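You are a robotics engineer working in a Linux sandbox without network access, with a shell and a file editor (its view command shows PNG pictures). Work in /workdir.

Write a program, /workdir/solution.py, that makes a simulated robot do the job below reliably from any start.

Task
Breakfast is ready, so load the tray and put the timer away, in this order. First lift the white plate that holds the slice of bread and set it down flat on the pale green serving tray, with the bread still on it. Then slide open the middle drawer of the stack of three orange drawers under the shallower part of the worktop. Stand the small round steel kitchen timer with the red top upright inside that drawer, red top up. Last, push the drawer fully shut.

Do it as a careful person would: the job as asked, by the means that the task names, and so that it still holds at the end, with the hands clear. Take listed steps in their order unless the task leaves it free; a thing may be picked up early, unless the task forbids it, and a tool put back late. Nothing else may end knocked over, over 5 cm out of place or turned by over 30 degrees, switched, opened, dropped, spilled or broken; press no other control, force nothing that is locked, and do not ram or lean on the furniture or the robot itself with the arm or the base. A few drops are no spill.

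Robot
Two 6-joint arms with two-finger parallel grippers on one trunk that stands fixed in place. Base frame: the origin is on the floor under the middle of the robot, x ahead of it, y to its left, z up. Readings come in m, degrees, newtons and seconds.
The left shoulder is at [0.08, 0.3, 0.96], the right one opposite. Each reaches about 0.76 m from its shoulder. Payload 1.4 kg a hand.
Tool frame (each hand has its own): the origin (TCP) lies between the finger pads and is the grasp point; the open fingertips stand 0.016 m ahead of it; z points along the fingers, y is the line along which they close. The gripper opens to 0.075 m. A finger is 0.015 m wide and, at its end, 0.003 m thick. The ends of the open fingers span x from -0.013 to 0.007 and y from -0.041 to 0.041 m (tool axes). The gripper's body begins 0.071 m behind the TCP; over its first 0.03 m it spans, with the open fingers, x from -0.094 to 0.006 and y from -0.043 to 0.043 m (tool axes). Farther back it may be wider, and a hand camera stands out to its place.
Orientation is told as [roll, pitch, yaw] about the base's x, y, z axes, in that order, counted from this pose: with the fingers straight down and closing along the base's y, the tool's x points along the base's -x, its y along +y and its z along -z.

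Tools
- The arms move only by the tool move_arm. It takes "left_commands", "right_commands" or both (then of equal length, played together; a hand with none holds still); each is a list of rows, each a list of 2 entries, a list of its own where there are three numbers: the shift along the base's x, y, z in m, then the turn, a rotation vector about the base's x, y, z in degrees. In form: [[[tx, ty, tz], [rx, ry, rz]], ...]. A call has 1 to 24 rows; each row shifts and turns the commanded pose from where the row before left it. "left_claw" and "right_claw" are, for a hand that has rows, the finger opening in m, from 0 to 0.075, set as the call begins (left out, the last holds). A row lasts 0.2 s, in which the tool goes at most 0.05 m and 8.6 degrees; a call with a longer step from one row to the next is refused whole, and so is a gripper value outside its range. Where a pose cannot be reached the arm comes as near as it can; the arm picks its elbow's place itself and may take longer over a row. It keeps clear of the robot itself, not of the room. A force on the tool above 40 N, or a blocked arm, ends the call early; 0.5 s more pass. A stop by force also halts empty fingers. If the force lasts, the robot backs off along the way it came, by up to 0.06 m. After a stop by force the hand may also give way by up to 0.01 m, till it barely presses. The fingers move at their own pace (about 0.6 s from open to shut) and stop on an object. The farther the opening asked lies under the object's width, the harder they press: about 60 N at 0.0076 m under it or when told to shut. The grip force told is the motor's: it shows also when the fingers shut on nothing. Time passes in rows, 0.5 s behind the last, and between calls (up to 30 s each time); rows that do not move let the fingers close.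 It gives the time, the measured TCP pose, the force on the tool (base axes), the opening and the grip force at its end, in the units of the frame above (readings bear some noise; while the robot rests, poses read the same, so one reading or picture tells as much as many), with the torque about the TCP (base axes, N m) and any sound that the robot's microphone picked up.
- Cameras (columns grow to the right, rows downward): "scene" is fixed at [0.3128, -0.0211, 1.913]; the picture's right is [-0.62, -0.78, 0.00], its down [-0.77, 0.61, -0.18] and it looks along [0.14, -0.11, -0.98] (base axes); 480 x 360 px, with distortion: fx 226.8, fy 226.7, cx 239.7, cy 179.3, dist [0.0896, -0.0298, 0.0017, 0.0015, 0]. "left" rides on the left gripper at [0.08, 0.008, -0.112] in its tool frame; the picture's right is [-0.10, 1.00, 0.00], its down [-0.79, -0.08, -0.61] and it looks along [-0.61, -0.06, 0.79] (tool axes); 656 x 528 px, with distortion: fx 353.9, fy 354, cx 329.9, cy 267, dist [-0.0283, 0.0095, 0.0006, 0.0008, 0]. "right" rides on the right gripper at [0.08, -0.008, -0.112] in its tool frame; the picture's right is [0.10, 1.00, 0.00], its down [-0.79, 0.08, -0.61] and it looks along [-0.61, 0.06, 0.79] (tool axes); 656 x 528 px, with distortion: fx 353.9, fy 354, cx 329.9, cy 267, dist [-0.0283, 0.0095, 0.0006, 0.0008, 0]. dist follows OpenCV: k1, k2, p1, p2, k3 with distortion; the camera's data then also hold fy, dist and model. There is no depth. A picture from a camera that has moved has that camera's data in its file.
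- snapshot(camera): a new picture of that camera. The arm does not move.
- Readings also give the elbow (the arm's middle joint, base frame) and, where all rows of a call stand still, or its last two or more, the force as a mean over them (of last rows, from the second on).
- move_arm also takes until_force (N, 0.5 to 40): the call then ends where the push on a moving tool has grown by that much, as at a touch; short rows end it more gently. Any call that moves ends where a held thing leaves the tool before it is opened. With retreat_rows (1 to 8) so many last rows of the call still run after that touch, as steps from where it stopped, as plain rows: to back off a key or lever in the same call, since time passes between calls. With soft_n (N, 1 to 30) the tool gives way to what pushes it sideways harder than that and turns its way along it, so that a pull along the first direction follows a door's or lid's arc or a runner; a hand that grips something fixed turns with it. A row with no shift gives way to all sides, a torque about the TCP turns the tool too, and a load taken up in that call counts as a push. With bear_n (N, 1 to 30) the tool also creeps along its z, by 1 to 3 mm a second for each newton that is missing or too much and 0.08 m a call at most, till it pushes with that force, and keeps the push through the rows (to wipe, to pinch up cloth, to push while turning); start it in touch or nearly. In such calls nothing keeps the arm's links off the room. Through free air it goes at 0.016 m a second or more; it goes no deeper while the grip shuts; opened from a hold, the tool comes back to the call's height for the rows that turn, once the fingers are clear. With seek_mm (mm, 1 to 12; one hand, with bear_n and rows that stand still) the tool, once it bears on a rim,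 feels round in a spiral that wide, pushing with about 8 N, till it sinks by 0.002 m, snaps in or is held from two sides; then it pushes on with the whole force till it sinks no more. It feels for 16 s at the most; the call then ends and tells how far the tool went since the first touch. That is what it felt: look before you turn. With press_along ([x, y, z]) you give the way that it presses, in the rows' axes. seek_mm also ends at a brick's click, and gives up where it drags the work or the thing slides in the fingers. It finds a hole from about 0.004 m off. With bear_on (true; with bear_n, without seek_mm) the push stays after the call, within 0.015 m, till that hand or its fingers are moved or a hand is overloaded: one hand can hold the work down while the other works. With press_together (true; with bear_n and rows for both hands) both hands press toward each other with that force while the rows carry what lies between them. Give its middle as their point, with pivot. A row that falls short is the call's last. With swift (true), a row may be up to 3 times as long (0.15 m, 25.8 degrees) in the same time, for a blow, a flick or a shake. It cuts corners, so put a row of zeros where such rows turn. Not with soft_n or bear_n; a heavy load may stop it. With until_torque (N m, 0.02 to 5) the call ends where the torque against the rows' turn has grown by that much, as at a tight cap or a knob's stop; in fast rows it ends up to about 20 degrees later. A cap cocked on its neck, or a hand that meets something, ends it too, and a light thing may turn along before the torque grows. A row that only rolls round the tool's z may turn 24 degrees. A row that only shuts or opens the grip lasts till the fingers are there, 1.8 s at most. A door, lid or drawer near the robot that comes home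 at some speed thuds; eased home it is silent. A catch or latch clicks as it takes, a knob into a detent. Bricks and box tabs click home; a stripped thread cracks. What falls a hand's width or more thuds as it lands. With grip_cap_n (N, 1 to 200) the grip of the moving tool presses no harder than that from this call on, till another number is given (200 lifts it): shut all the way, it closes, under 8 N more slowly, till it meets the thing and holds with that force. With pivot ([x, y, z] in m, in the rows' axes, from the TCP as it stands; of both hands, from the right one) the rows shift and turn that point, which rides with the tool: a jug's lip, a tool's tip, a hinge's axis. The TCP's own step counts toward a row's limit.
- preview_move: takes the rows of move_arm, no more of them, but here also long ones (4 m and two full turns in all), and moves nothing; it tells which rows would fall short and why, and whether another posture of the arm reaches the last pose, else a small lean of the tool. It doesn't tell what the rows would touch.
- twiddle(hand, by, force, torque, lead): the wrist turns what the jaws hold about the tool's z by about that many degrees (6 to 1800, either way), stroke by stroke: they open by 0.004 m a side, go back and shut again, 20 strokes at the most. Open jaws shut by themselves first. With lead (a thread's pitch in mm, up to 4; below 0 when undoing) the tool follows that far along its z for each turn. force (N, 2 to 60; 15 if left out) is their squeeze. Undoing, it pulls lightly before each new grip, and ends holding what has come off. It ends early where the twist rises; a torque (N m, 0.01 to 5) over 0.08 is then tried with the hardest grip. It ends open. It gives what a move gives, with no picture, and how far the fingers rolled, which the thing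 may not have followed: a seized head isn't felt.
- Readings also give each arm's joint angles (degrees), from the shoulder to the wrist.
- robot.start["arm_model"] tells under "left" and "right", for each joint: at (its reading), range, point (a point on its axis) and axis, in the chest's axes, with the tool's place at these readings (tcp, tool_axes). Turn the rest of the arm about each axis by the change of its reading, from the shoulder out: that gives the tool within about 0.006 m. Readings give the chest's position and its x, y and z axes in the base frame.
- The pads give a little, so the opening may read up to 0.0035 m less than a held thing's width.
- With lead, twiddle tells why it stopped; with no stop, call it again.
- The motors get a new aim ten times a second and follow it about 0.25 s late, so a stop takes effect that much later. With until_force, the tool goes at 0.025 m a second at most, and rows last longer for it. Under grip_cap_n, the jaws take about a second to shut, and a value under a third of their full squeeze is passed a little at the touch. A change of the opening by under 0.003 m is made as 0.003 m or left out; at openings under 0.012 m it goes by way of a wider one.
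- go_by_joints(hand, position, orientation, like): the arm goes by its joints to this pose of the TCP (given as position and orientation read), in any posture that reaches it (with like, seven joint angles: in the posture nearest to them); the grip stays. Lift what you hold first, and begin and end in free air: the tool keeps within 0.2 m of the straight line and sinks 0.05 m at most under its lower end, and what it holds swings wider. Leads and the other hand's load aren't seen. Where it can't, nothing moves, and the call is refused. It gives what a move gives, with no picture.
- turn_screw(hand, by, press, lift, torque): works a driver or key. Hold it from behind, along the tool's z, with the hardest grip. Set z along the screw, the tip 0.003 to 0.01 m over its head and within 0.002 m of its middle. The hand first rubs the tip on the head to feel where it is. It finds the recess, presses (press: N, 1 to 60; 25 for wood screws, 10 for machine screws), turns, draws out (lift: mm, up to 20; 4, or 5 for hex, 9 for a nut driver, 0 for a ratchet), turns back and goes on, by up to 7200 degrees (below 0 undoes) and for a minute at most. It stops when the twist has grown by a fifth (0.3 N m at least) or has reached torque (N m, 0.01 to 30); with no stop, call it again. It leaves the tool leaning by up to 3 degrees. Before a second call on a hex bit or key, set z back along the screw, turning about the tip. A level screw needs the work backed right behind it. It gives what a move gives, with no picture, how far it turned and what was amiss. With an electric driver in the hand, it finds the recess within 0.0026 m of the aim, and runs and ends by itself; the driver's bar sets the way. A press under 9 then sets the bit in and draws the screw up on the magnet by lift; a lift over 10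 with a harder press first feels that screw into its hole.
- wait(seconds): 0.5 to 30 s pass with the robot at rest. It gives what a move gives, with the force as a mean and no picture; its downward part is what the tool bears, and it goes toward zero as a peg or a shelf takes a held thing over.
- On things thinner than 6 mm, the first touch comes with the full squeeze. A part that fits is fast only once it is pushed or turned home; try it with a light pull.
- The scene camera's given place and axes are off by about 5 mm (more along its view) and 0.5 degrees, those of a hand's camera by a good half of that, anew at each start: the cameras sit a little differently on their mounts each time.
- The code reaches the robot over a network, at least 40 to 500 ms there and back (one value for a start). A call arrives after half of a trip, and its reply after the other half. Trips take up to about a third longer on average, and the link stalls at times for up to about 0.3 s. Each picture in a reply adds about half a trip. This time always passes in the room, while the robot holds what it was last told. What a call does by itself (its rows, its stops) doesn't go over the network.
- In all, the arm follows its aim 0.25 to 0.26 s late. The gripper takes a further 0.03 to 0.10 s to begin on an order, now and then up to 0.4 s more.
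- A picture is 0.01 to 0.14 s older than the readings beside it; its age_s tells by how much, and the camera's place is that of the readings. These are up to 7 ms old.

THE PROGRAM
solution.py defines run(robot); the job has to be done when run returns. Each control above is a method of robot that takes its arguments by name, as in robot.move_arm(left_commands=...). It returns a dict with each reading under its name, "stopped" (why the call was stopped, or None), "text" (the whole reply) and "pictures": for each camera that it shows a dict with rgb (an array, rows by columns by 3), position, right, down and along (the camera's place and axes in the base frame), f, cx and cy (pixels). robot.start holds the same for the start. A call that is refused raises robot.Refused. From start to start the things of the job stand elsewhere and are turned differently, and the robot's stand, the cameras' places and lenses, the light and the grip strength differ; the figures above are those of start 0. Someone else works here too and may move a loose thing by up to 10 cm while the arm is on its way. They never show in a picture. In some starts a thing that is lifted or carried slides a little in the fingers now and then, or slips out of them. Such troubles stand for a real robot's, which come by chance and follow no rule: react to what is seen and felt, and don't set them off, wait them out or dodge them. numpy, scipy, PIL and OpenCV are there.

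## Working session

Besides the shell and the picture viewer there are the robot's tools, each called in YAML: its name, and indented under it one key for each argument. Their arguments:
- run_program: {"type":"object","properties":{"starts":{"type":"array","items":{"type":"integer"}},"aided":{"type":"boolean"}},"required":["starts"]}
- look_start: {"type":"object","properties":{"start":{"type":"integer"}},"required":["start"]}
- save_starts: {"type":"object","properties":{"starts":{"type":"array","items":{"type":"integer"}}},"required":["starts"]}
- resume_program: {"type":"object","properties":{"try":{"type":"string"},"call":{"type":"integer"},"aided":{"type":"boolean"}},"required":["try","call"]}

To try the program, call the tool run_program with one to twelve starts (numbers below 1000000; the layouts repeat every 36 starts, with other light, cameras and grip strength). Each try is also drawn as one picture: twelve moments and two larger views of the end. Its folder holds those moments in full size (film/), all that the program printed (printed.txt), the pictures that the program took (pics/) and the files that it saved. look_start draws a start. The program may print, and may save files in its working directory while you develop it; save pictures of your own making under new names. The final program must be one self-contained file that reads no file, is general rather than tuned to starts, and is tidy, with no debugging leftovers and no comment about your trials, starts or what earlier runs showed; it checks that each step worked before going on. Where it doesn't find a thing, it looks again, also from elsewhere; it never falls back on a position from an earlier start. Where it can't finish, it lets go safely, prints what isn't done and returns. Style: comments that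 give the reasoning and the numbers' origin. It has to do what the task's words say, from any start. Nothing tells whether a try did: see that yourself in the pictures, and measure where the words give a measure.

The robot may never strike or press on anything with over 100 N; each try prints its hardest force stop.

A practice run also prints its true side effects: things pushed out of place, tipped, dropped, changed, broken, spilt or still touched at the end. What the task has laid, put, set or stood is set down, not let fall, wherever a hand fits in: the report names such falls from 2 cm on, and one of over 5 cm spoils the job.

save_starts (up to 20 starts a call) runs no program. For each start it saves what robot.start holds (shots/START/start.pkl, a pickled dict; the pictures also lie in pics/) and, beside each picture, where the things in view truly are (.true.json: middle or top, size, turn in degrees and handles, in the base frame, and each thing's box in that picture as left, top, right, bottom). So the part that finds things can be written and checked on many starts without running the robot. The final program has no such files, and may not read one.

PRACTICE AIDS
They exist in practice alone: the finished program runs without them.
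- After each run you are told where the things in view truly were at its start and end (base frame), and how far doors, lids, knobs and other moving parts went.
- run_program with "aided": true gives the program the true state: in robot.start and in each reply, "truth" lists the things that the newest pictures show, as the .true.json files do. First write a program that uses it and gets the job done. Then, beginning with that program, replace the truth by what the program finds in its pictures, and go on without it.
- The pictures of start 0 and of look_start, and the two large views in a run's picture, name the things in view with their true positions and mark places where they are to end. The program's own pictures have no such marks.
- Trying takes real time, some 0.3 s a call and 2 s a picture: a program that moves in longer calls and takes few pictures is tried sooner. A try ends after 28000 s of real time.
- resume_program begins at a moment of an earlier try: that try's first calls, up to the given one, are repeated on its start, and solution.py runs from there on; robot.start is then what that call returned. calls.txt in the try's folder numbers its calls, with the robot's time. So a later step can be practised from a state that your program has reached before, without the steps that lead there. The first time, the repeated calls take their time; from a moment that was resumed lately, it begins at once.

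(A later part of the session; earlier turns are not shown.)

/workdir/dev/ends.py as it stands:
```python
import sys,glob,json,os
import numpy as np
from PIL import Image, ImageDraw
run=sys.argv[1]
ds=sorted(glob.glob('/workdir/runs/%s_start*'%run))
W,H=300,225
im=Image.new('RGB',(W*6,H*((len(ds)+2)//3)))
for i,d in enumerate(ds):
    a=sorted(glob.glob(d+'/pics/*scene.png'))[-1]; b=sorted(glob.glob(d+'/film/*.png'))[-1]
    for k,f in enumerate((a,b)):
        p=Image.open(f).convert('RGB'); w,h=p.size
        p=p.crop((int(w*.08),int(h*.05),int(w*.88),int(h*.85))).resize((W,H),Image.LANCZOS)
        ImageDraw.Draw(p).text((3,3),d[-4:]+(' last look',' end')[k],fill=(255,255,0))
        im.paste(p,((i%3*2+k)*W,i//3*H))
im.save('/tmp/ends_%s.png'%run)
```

View /workdir/runs/057_start109/film.png

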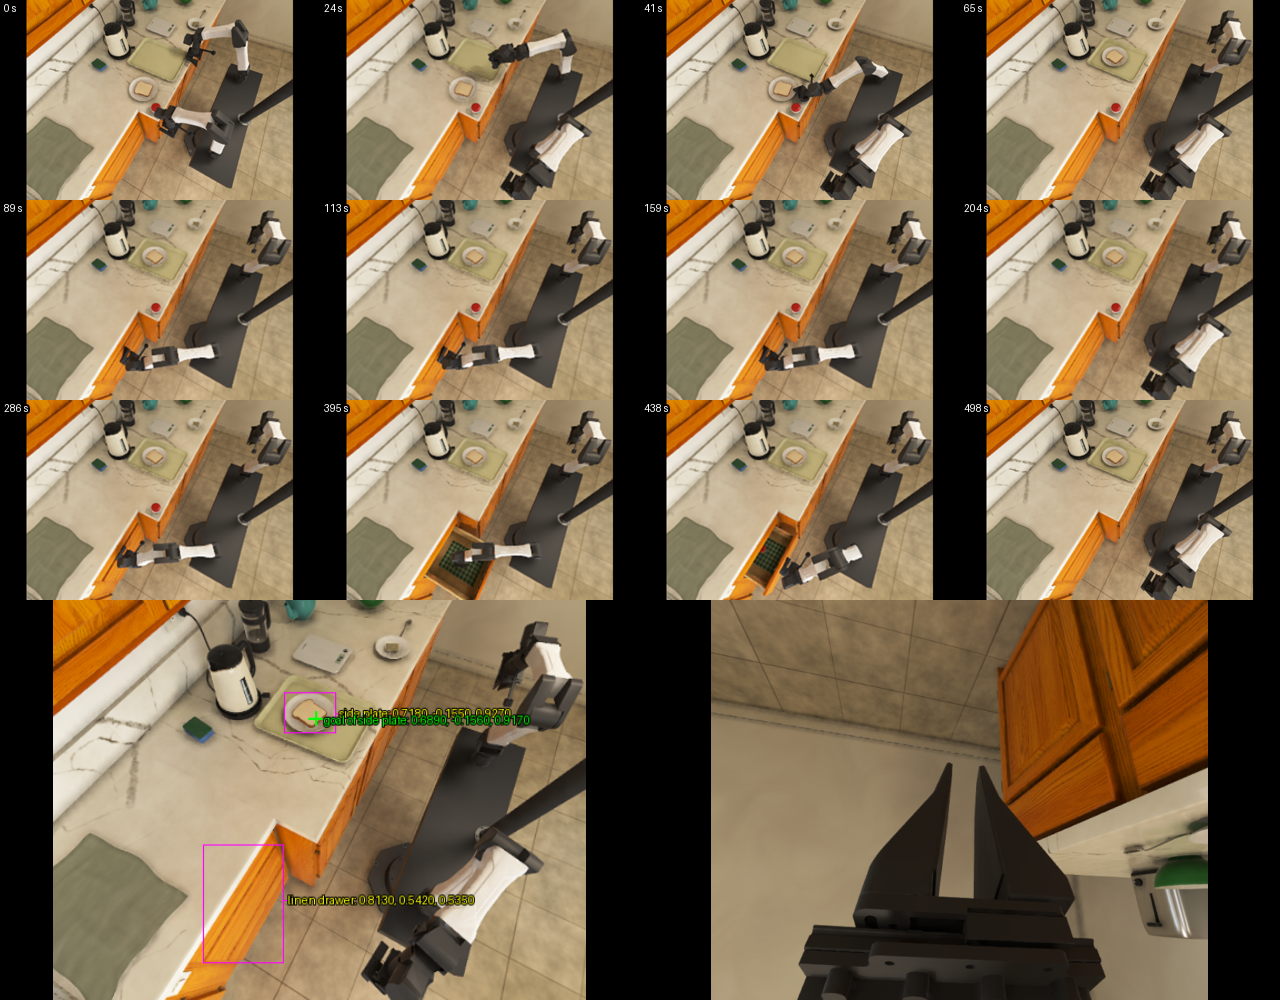

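run_program:
  starts: [5026,5027,5029,5030,5031,5032,5033,5034,5036,5037,5038,5009]

```text
start 5026: the program ran to its end; ended at 332 s after 212 calls; force stops 0; side effects: none; picture: runs/058_start5026/film.png
truly, at the start (base frame, m): side plate middle [0.65, -0.26, 0.924], turned -90.0 degrees; serving tray top [0.692, -0.573, 0.917], turned -179.0 degrees; linen drawer middle [0.813, 0.142, 0.535], slid to 0.0 (shut 0.0, open 0.4); kitchen timer middle [0.495, -0.16, 0.931], turned -90.0 degrees; dial middle [0.495, -0.16, 0.962], turned to 0.0 degrees (shut 0.0, open 355.0); slice of bread middle [0.649, -0.26, 0.927]; utensil drawer middle [0.657, -0.383, 0.767], slid to 0.0 (shut 0.0, open 0.4); serving tray middle [0.692, -0.573, 0.923], turned 180.0 degrees
truly, at the end (base frame, m): side plate middle [0.721, -0.573, 0.927], turned -107.0 degrees; serving tray top [0.692, -0.573, 0.917], turned -179.0 degrees; linen drawer middle [0.813, 0.142, 0.535], slid to -0.0 (shut 0.0, open 0.4); kitchen timer middle [0.921, 0.148, 0.47], turned -60.0 degrees
truly, parts that move: linen drawer slides from 0 (shut) to 400 (open) mm: 0 at the start, 0 to 373.8 on the way, -0 at the end; dial turns from 0 (shut) to 355 (open) degrees: 0 at the start, 0 to 0.5 on the way, 0.5 at the end; utensil drawer slides from 0 (shut) to 400 (open) mm: 0 at the start, 0 to 0 on the way, 0 at the end; kettle switch turns from 0 (shut) to 14 (open) degrees: 0 at the start, 0 to 0 on the way, 0 at the end; tea drawer slides from 0 (shut) to 400 (open) mm: 0 at the start, 0 to 0 on the way, 0 at the end; kettle lid turns from 0 (shut) to 82 (open) degrees: -0 at the start, -0 to -0 on the way, -0 at the end; disposal switch turns from -7 (shut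) to 7 (open) degrees: -7 at the start, -7 to -7 on the way, -7 at the end; cutlery drawer slides from 0 (shut) to 400 (open) mm: 0 at the start, 0 to 0.4 on the way, -0 at the end

start 5027: the program ran to its end; ended at 324 s after 190 calls; force stops 0; side effects: none; picture: runs/058_start5027/film.png
truly, at the start (base frame, m): side plate middle [0.65, -0.26, 0.924], turned -90.0 degrees; serving tray top [0.629, -0.538, 0.917], turned 0.0 degrees; linen drawer middle [0.813, 0.142, 0.535], slid to 0.0 (shut 0.0, open 0.4); kitchen timer middle [0.495, -0.16, 0.931], turned -90.0 degrees; dial middle [0.495, -0.16, 0.962], turned to 0.0 degrees (shut 0.0, open 355.0); slice of bread middle [0.649, -0.26, 0.927]; utensil drawer middle [0.657, -0.383, 0.767], slid to 0.0 (shut 0.0, open 0.4); serving tray middle [0.629, -0.538, 0.923], turned -1.0 degrees
truly, at the end (base frame, m): side plate middle [0.671, -0.531, 0.927], turned -108.0 degrees; serving tray top [0.629, -0.538, 0.917], turned 0.0 degrees; linen drawer middle [0.813, 0.142, 0.535], slid to -0.0 (shut 0.0, open 0.4); kitchen timer middle [0.898, 0.16, 0.47], turned -76.0 degrees
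truly, parts that move: linen drawer slides from 0 (shut) to 400 (open) mm: 0 at the start, 0 to 362.8 on the way, -0 at the end; dial turns from 0 (shut) to 355 (open) degrees: 0 at the start, 0 to 1.1 on the way, 1 at the end; utensil drawer slides from 0 (shut) to 400 (open) mm: 0 at the start, 0 to 0 on the way, 0 at the end; kettle switch turns from 0 (shut) to 14 (open) degrees: 0 at the start, 0 to 0 on the way, 0 at the end; tea drawer slides from 0 (shut) to 400 (open) mm: 0 at the start, 0 to 0 on the way, 0 at the end; disposal switch turns from -7 (shut) to 7 (open) degrees: -7 at the start, -7 to -7 on the way, -7 at the end; cutlery drawer slides from 0 (shut) to 400 (open) mm: 0 at the start, 0 to 0 on the way, -0 at the end; pan drawer slides from 0 (shut) to 400 (open) mm: 0 at the start, 0 to 0 on the way, 0 at the end

start 5029: the program ran to its end; ended at 412 s after 245 calls; force stops 0; side effects: none; picture: runs/058_start5029/film.png
truly, at the start (base frame, m): side plate middle [0.65, -0.26, 0.924], turned -90.0 degrees; serving tray top [0.687, -0.54, 0.917], turned -2.0 degrees; linen drawer middle [0.813, 0.142, 0.535], slid to 0.0 (shut 0.0, open 0.4); kitchen timer middle [0.495, -0.16, 0.931], turned -90.0 degrees; dial middle [0.495, -0.16, 0.962], turned to 0.0 degrees (shut 0.0, open 355.0); slice of bread middle [0.649, -0.26, 0.927]; utensil drawer middle [0.657, -0.383, 0.767], slid to 0.0 (shut 0.0, open 0.4); serving tray middle [0.687, -0.54, 0.923], turned -3.0 degrees
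truly, at the end (base frame, m): side plate middle [0.724, -0.537, 0.927], turned -107.0 degrees; serving tray top [0.687, -0.54, 0.917], turned -2.0 degrees; linen drawer middle [0.813, 0.142, 0.535], slid to 0.0 (shut 0.0, open 0.4); kitchen timer middle [0.854, 0.16, 0.47], turned -68.0 degrees
truly, parts that move: linen drawer slides from 0 (shut) to 400 (open) mm: 0 at the start, 0 to 343.5 on the way, 0 at the end; dial turns from 0 (shut) to 355 (open) degrees: 0 at the start, 0 to 0.2 on the way, 0 at the end; utensil drawer slides from 0 (shut) to 400 (open) mm: 0 at the start, 0 to 0 on the way, 0 at the end; kettle switch turns from 0 (shut) to 14 (open) degrees: 0 at the start, 0 to 0 on the way, 0 at the end; tea drawer slides from 0 (shut) to 400 (open) mm: 0 at the start, 0 to 0 on the way, 0 at the end; kettle lid turns from 0 (shut) to 82 (open) degrees: -0 at the start, -0 to -0 on the way, -0 at the end; disposal switch turns from -7 (shut) to 7 (open) degrees: -7 at the start, -7 to -7 on the way, -7 at the end; cutlery drawer slides from 0 (shut) to 400 (open) mm: 0 at the start, 0 to 0 on the way, -0 at the end

start 5030: the program ran to its end; ended at 509 s after 270 calls; force stops 0; side effects: none; picture: runs/058_start5030/film.png
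truly, at the start (base frame, m): side plate middle [0.65, -0.26, 0.924], turned -90.0 degrees; serving tray top [0.685, -0.561, 0.917], turned 2.0 degrees; linen drawer middle [0.813, 0.142, 0.535], slid to 0.0 (shut 0.0, open 0.4); kitchen timer middle [0.495, -0.16, 0.931], turned -90.0 degrees; dial middle [0.495, -0.16, 0.962], turned to 0.0 degrees (shut 0.0, open 355.0); slice of bread middle [0.649, -0.26, 0.927]; disposal switch middle [0.63, 0.433, 0.77], turned to -7.0 degrees (shut -7.0, open 7.0); utensil drawer middle [0.657, -0.383, 0.767], slid to 0.0 (shut 0.0, open 0.4); serving tray middle [0.685, -0.561, 0.923], turned 1.0 degrees
truly, at the end (base frame, m): side plate middle [0.721, -0.556, 0.927], turned -108.0 degrees; serving tray top [0.685, -0.561, 0.917], turned 2.0 degrees; linen drawer middle [0.813, 0.142, 0.535], slid to 0.0 (shut 0.0, open 0.4); kitchen timer middle [0.871, 0.148, 0.47], turned -67.0 degrees
truly, parts that move: linen drawer slides from 0 (shut) to 400 (open) mm: 0 at the start, 0 to 355.2 on the way, 0 at the end; dial turns from 0 (shut) to 355 (open) degrees: 0 at the start, 0 to 0.5 on the way, 0.5 at the end; disposal switch turns from -7 (shut) to 7 (open) degrees: -7 at the start, -7 to -7 on the way, -7 at the end; utensil drawer slides from 0 (shut) to 400 (open) mm: 0 at the start, 0 to 0 on the way, 0 at the end; kettle switch turns from 0 (shut) to 14 (open) degrees: 0 at the start, 0 to 0 on the way, 0 at the end; tea drawer slides from 0 (shut) to 400 (open) mm: 0 at the start, 0 to 0 on the way, 0 at the end; cutlery drawer slides from 0 (shut) to 400 (open) mm: 0 at the start, 0 to 0 on the way, -0 at the end; pan drawer slides from 0 (shut) to 400 (open) mm: 0 at the start, 0 to 0 on the way,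 0 at the end

start 5031: the program ran to its end; ended at 334 s after 195 calls; force stops 0; side effects: none; picture: runs/058_start5031/film.png
truly, at the start (base frame, m): side plate middle [0.65, -0.26, 0.924], turned -90.0 degrees; serving tray top [0.672, -0.579, 0.917], turned -2.0 degrees; linen drawer middle [0.813, 0.142, 0.535], slid to 0.0 (shut 0.0, open 0.4); kitchen timer middle [0.495, -0.16, 0.931], turned -90.0 degrees; dial middle [0.495, -0.16, 0.962], turned to 0.0 degrees (shut 0.0, open 355.0); slice of bread middle [0.649, -0.26, 0.927]; utensil drawer middle [0.657, -0.383, 0.767], slid to 0.0 (shut 0.0, open 0.4); serving tray middle [0.672, -0.579, 0.923], turned -3.0 degrees
truly, at the end (base frame, m): side plate middle [0.707, -0.576, 0.927], turned -107.0 degrees; serving tray top [0.672, -0.579, 0.917], turned -2.0 degrees; kitchen timer middle [0.861, 0.163, 0.47], turned -89.0 degrees
truly, parts that move: linen drawer slides from 0 (shut) to 400 (open) mm: 0 at the start, 0 to 346.1 on the way, 0 at the end; dial turns from 0 (shut) to 355 (open) degrees: 0 at the start, 0 to 0.4 on the way, 0.4 at the end; utensil drawer slides from 0 (shut) to 400 (open) mm: 0 at the start, 0 to 0 on the way, 0 at the end; kettle switch turns from 0 (shut) to 14 (open) degrees: 0 at the start, 0 to 0 on the way, 0 at the end; kettle lid turns from 0 (shut) to 82 (open) degrees: -0 at the start, -0 to -0 on the way, -0 at the end; cutlery drawer slides from 0 (shut) to 400 (open) mm: 0 at the start, 0 to 0 on the way, -0 at the end; pan drawer slides from 0 (shut) to 400 (open) mm: 0 at the start, 0 to 0 on the way, 0 at the end

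start 5032: the program ran to its end; ended at 362 s after 193 calls; force stops 0; side effects: none; picture: runs/058_start5032/film.png
truly, at the start (base frame, m): side plate middle [0.65, -0.26, 0.924], turned -90.0 degrees; serving tray top [0.653, -0.562, 0.917], turned 5.0 degrees; linen drawer middle [0.813, 0.142, 0.535], slid to 0.0 (shut 0.0, open 0.4); kitchen timer middle [0.495, -0.16, 0.931], turned -90.0 degrees; dial middle [0.495, -0.16, 0.962], turned to 0.0 degrees (shut 0.0, open 355.0); slice of bread middle [0.649, -0.26, 0.927]; disposal switch middle [0.63, 0.433, 0.77], turned to -7.0 degrees (shut -7.0, open 7.0); utensil drawer middle [0.657, -0.383, 0.767], slid to 0.0 (shut 0.0, open 0.4); serving tray middle [0.653, -0.562, 0.923], turned 4.0 degrees
truly, at the end (base frame, m): side plate middle [0.689, -0.552, 0.927], turned -105.0 degrees; serving tray top [0.653, -0.562, 0.917], turned 5.0 degrees; linen drawer middle [0.813, 0.142, 0.535], slid to 0.0 (shut 0.0, open 0.4); kitchen timer middle [0.864, 0.15, 0.47], turned -89.0 degrees
truly, parts that move: linen drawer slides from 0 (shut) to 400 (open) mm: 0 at the start, 0 to 345 on the way, 0 at the end; dial turns from 0 (shut) to 355 (open) degrees: 0 at the start, 0 to 0 on the way, 0 at the end; disposal switch turns from -7 (shut) to 7 (open) degrees: -7 at the start, -7 to -7 on the way, -7 at the end; utensil drawer slides from 0 (shut) to 400 (open) mm: 0 at the start, 0 to 0 on the way, 0 at the end; kettle switch turns from 0 (shut) to 14 (open) degrees: 0 at the start, 0 to 0 on the way, 0 at the end; tea drawer slides from 0 (shut) to 400 (open) mm: 0 at the start, 0 to 0 on the way, 0 at the end; cutlery drawer slides from 0 (shut) to 400 (open) mm: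 0 at the start, 0 to 0 on the way, -0 at the end; pan drawer slides from 0 (shut) to 400 (open) mm: 0 at the start, 0 to 0 on the way, 0 at the end

start 5033: the program ran to its end; ended at 423 s after 243 calls; force stops 0; side effects: none; picture: runs/058_start5033/film.png
truly, at the start (base frame, m): side plate middle [0.65, -0.26, 0.924], turned -90.0 degrees; serving tray top [0.671, -0.58, 0.917], turned 4.0 degrees; linen drawer middle [0.813, 0.142, 0.535], slid to 0.0 (shut 0.0, open 0.4); kitchen timer middle [0.495, -0.16, 0.931], turned -90.0 degrees; dial middle [0.495, -0.16, 0.962], turned to 0.0 degrees (shut 0.0, open 355.0); slice of bread middle [0.649, -0.26, 0.927]; disposal switch middle [0.63, 0.433, 0.77], turned to -7.0 degrees (shut -7.0, open 7.0); utensil drawer middle [0.657, -0.383, 0.767], slid to 0.0 (shut 0.0, open 0.4); serving tray middle [0.671, -0.58, 0.923], turned 3.0 degrees
truly, at the end (base frame, m): side plate middle [0.705, -0.568, 0.927], turned -106.0 degrees; serving tray top [0.671, -0.58, 0.917], turned 4.0 degrees; linen drawer middle [0.813, 0.142, 0.535], slid to 0.0 (shut 0.0, open 0.4); kitchen timer middle [0.871, 0.143, 0.47], turned -95.0 degrees
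truly, parts that move: linen drawer slides from 0 (shut) to 400 (open) mm: 0 at the start, 0 to 348.9 on the way, 0 at the end; dial turns from 0 (shut) to 355 (open) degrees: 0 at the start, 0 to 0.1 on the way, 0 at the end; disposal switch turns from -7 (shut) to 7 (open) degrees: -7 at the start, -7 to -7 on the way, -7 at the end; utensil drawer slides from 0 (shut) to 400 (open) mm: 0 at the start, 0 to 0 on the way, 0 at the end; kettle switch turns from 0 (shut) to 14 (open) degrees: 0 at the start, 0 to 0 on the way, 0 at the end; tea drawer slides from 0 (shut) to 400 (open) mm: 0 at the start, 0 to 0 on the way, 0 at the end; kitchen scale tare button slides from 0 (shut) to 2 (open) mm: -0 at the start, -0 to -0 on the way, -0 at the end; kettle lid turns from 0 (shut) to 82 (open) degrees: -0 at the start, -0 to -0 on the way, -0 at the end

start 5034: the program ran to its end; ended at 310 s after 191 calls; force stops 0; side effects: none; picture: runs/058_start5034/film.png
truly, at the start (base frame, m): side plate middle [0.65, -0.21, 0.924], turned -90.0 degrees; serving tray top [0.643, -0.531, 0.917], turned -11.0 degrees; linen drawer middle [0.813, 0.192, 0.535], slid to 0.0 (shut 0.0, open 0.4); kitchen timer middle [0.495, -0.11, 0.931], turned -90.0 degrees; dial middle [0.495, -0.11, 0.962], turned to 0.0 degrees (shut 0.0, open 355.0); slice of bread middle [0.649, -0.21, 0.927]; utensil drawer middle [0.657, -0.333, 0.767], slid to 0.0 (shut 0.0, open 0.4); serving tray middle [0.643, -0.531, 0.923], turned -12.0 degrees; cutlery drawer middle [0.816, 0.192, 0.767], slid to 0.0 (shut 0.0, open 0.4)
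truly, at the end (base frame, m): side plate middle [0.678, -0.533, 0.927], turned -107.0 degrees; serving tray top [0.643, -0.531, 0.917], turned -11.0 degrees; linen drawer middle [0.813, 0.192, 0.535], slid to 0.0 (shut 0.0, open 0.4); kitchen timer middle [0.898, 0.207, 0.47], turned -59.0 degrees
truly, parts that move: linen drawer slides from 0 (shut) to 400 (open) mm: 0 at the start, 0 to 363.3 on the way, 0 at the end; dial turns from 0 (shut) to 355 (open) degrees: 0 at the start, 0 to 0.9 on the way, 0.9 at the end; utensil drawer slides from 0 (shut) to 400 (open) mm: 0 at the start, 0 to 0 on the way, 0 at the end; cutlery drawer slides from 0 (shut) to 400 (open) mm: 0 at the start, 0 to 0 on the way, -0 at the end; kettle switch turns from 0 (shut) to 14 (open) degrees: 0 at the start, 0 to 0 on the way, 0 at the end; tea drawer slides from 0 (shut) to 400 (open) mm: 0 at the start, 0 to 0 on the way, 0 at the end; kitchen scale tare button slides from 0 (shut) to 2 (open) mm: -0 at the start, -0 to -0 on the way, -0 at the end; disposal switch turns from -7 (shut) to 7 (open) degrees: -7 at the start, -7 to -7 on the way, -7 at the end

start 5036: the program ran to its end; ended at 313 s after 193 calls; force stops 0; side effects: none; picture: runs/058_start5036/film.png
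truly, at the start (base frame, m): side plate middle [0.65, -0.26, 0.924], turned -90.0 degrees; serving tray top [0.608, -0.566, 0.917], turned 178.0 degrees; linen drawer middle [0.813, 0.142, 0.535], slid to 0.0 (shut 0.0, open 0.4); kitchen timer middle [0.495, -0.16, 0.931], turned -90.0 degrees; dial middle [0.495, -0.16, 0.962], turned to 0.0 degrees (shut 0.0, open 355.0); slice of bread middle [0.649, -0.26, 0.927]; disposal switch middle [0.63, 0.433, 0.77], turned to -7.0 degrees (shut -7.0, open 7.0); utensil drawer middle [0.657, -0.383, 0.767], slid to 0.0 (shut 0.0, open 0.4); serving tray middle [0.608, -0.566, 0.923], turned 177.0 degrees
truly, at the end (base frame, m): side plate middle [0.649, -0.562, 0.927], turned -108.0 degrees; serving tray top [0.608, -0.566, 0.917], turned 178.0 degrees; linen drawer middle [0.813, 0.142, 0.535], slid to 0.0 (shut 0.0, open 0.4); kitchen timer middle [0.883, 0.15, 0.47], turned -92.0 degrees
truly, parts that move: linen drawer slides from 0 (shut) to 400 (open) mm: 0 at the start, 0 to 347 on the way, 0 at the end; dial turns from 0 (shut) to 355 (open) degrees: 0 at the start, 0 to 0.5 on the way, 0.5 at the end; disposal switch turns from -7 (shut) to 7 (open) degrees: -7 at the start, -7 to -7 on the way, -7 at the end; utensil drawer slides from 0 (shut) to 400 (open) mm: 0 at the start, 0 to 0 on the way, 0 at the end; kettle switch turns from 0 (shut) to 14 (open) degrees: 0 at the start, 0 to 0 on the way, 0 at the end; tea drawer slides from 0 (shut) to 400 (open) mm: 0 at the start, 0 to 0 on the way, 0 at the end; cutlery drawer slides from 0 (shut) to 400 (open) mm: 0 at the start, 0 to 0 on the way, -0 at the end; pan drawer slides from 0 (shut) to 400 (open) mm: 0 at the start, 0 to 0 on the way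, 0 at the end

start 5037: the program ran to its end; ended at 424 s after 239 calls; force stops 0; side effects: none; picture: runs/058_start5037/film.png
truly, at the start (base frame, m): side plate middle [0.65, -0.26, 0.924], turned -90.0 degrees; serving tray top [0.674, -0.569, 0.917], turned -1.0 degrees; linen drawer middle [0.813, 0.142, 0.535], slid to 0.0 (shut 0.0, open 0.4); kitchen timer middle [0.495, -0.16, 0.931], turned -90.0 degrees; dial middle [0.495, -0.16, 0.962], turned to 0.0 degrees (shut 0.0, open 355.0); slice of bread middle [0.649, -0.26, 0.927]; disposal switch middle [0.63, 0.433, 0.77], turned to -7.0 degrees (shut -7.0, open 7.0); utensil drawer middle [0.657, -0.383, 0.767], slid to 0.0 (shut 0.0, open 0.4); serving tray middle [0.674, -0.569, 0.923], turned -2.0 degrees
truly, at the end (base frame, m): side plate middle [0.709, -0.567, 0.927], turned -107.0 degrees; serving tray top [0.674, -0.569, 0.917], turned -2.0 degrees; linen drawer middle [0.813, 0.142, 0.535], slid to 0.0 (shut 0.0, open 0.4); kitchen timer middle [0.896, 0.14, 0.47], turned -73.0 degrees
truly, parts that move: linen drawer slides from 0 (shut) to 400 (open) mm: 0 at the start, 0 to 361.4 on the way, 0 at the end; dial turns from 0 (shut) to 355 (open) degrees: 0 at the start, 0 to 18.4 on the way, 5.9 at the end; disposal switch turns from -7 (shut) to 7 (open) degrees: -7 at the start, -7 to -7 on the way, -7 at the end; utensil drawer slides from 0 (shut) to 400 (open) mm: 0 at the start, 0 to 0 on the way, 0 at the end; kettle switch turns from 0 (shut) to 14 (open) degrees: 0 at the start, 0 to 0 on the way, 0 at the end; tea drawer slides from 0 (shut) to 400 (open) mm: 0 at the start, 0 to 0 on the way, 0 at the end; kettle lid turns from 0 (shut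) to 82 (open) degrees: -0 at the start, -0 to -0 on the way, -0 at the end; cutlery drawer slides from 0 (shut) to 400 (open) mm: 0 at the start, 0 to 0 on the way, -0 at the end

start 5038: the program ran to its end; ended at 374 s after 195 calls; force stops 0; side effects: none; picture: runs/058_start5038/film.png
truly, at the start (base frame, m): side plate middle [0.65, -0.26, 0.924], turned -90.0 degrees; serving tray top [0.694, -0.534, 0.917], turned 1.0 degrees; linen drawer middle [0.813, 0.142, 0.535], slid to 0.0 (shut 0.0, open 0.4); kitchen timer middle [0.495, -0.16, 0.931], turned -90.0 degrees; dial middle [0.495, -0.16, 0.962], turned to 0.0 degrees (shut 0.0, open 355.0); slice of bread middle [0.649, -0.26, 0.927]; utensil drawer middle [0.657, -0.383, 0.767], slid to 0.0 (shut 0.0, open 0.4); serving tray middle [0.694, -0.534, 0.923], turned 0.0 degrees
truly, at the end (base frame, m): side plate middle [0.733, -0.531, 0.927], turned -107.0 degrees; serving tray top [0.694, -0.534, 0.917], turned 1.0 degrees; linen drawer middle [0.813, 0.142, 0.535], slid to 0.0 (shut 0.0, open 0.4); kitchen timer middle [0.875, 0.14, 0.47], turned -90.0 degrees
truly, parts that move: linen drawer slides from 0 (shut) to 400 (open) mm: 0 at the start, 0 to 345.8 on the way, 0 at the end; dial turns from 0 (shut) to 355 (open) degrees: 0 at the start, 0 to 0 on the way, 0 at the end; utensil drawer slides from 0 (shut) to 400 (open) mm: 0 at the start, 0 to 0 on the way, 0 at the end; kettle switch turns from 0 (shut) to 14 (open) degrees: 0 at the start, 0 to 0 on the way, 0 at the end; tea drawer slides from 0 (shut) to 400 (open) mm: 0 at the start, 0 to 0 on the way, 0 at the end; kitchen scale tare button slides from 0 (shut) to 2 (open) mm: -0 at the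 start, -0 to -0 on the way, -0 at the end; disposal switch turns from -7 (shut) to 7 (open) degrees: -7 at the start, -7 to -7 on the way, -7 at the end; cutlery drawer slides from 0 (shut) to 400 (open) mm: 0 at the start, 0 to 0 on the way, -0 at the end

start 5009: the program ran to its end; ended at 350 s after 226 calls; force stops 0; side effects: none; picture: runs/058_start5009/film.png
truly, at the start (base frame, m): side plate middle [0.75, -0.06, 0.924], turned -90.0 degrees; serving tray top [0.75, -0.387, 0.917], turned 8.0 degrees; linen drawer middle [0.913, 0.342, 0.535], slid to 0.0 (shut 0.0, open 0.4); kitchen timer middle [0.595, 0.04, 0.931], turned -90.0 degrees; dial middle [0.595, 0.04, 0.962], turned to 0.0 degrees (shut 0.0, open 355.0); serving tray middle [0.75, -0.387, 0.923], turned 7.0 degrees; utensil drawer middle [0.757, -0.183, 0.767], slid to 0.0 (shut 0.0, open 0.4); slice of bread middle [0.749, -0.06, 0.927]
truly, at the end (base frame, m): side plate middle [0.795, -0.376, 0.927], turned -105.0 degrees; serving tray top [0.75, -0.387, 0.917], turned 8.0 degrees; linen drawer middle [0.913, 0.342, 0.535], slid to -0.0 (shut 0.0, open 0.4); kitchen timer middle [0.92, 0.367, 0.47], turned -8.0 degrees
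truly, parts that move: linen drawer slides from 0 (shut) to 400 (open) mm: 0 at the start, 0 to 375.6 on the way, -0 at the end; dial turns from 0 (shut) to 355 (open) degrees: 0 at the start, 0 to 1.7 on the way, 1 at the end; utensil drawer slides from 0 (shut) to 400 (open) mm: 0 at the start, 0 to 0 on the way, 0 at the end; kettle switch turns from 0 (shut) to 14 (open) degrees: 0 at the start, 0 to 0 on the way, 0 at the end; disposal switch turns from -7 (shut) to 7 (open) degrees: -7 at the start, -7 to -7 on the way, -7 at the end; cutlery drawer slides from 0 (shut) to 400 (open) mm: 0 at the start, 0 to 0 on the way, -0 at the end; pan drawer slides from 0 (shut) to 400 (open) mm: 0 at the start, 0 to 0 on the way, 0 at the end
```

```bash
cd /workdir; cat runs/058_*/printed.txt; python3 dev/ends.py 058; python3 -c "
from PIL import Image
im=Image.open('/tmp/ends_058.png'); im.resize((1440,720),Image.LANCZOS).save('/tmp/ends_058s.png')"; for s in 5029 5030 5033 5037 5009; do echo -n "$s: "; ls runs/058_start$s/pics | grep png | tail -n +18 | sed 's/.png//' | tr '\n' ' '; echo; done; python3 - <<'E'
from PIL import Image, ImageDraw
import glob,os
W,H=200,160
S=['5029','5030','5033','5037']
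rows=[[f for f in sorted(glob.glob('runs/058_start%s/pics/*.png'%s)) if int(os.path.basename(f)[:3])>90] for s in S]
def keep(fs):
    out=[]
    for i,f in enumerate(fs):
        k=f.split('_')[-1]; nxt=fs[i+1].split('_')[-1] if i+1<len(fs) else ''; prv=fs[i-1].split('_')[-1] if i else ''
        if k=='scene.png' or k!=prv or k!=nxt: out.append(f)
    return out
rows=[keep(r) for r in rows]
im=Image.new('RGB',(W*max(map(len,rows)),H*len(rows)))
for r,fs in enumerate(rows):
    for c,f in enumerate(fs):
        p=Image.open(f).convert('RGB').resize((W,H),Image.LANCZOS); ImageDraw.Draw(p).text((3,3),S[r]+' '+os.path.basename(f)[:-4],fill=(0,0,255)); im.paste(p,(c*W,r*H))
im.save('/tmp/m.png')
E
```

```text
5029: 120_scene 125_left 127_left 134_scene 138_right 140_right 142_right 171_scene 176_left 178_left 180_left 224_scene 
5030: 144_scene 149_left 151_left 158_scene 163_right 165_right 167_right 199_scene 204_left 206_left 208_left 255_scene 
5033: 123_scene 128_left 138_right 140_right 142_right 171_scene 176_left 178_left 180_left 223_scene 
5037: 114_scene 120_left 131_right 133_right 135_right 164_scene 170_left 172_left 174_left 218_scene 
5009: 138_scene 142_left 152_left 154_left 156_left 204_scene 
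```

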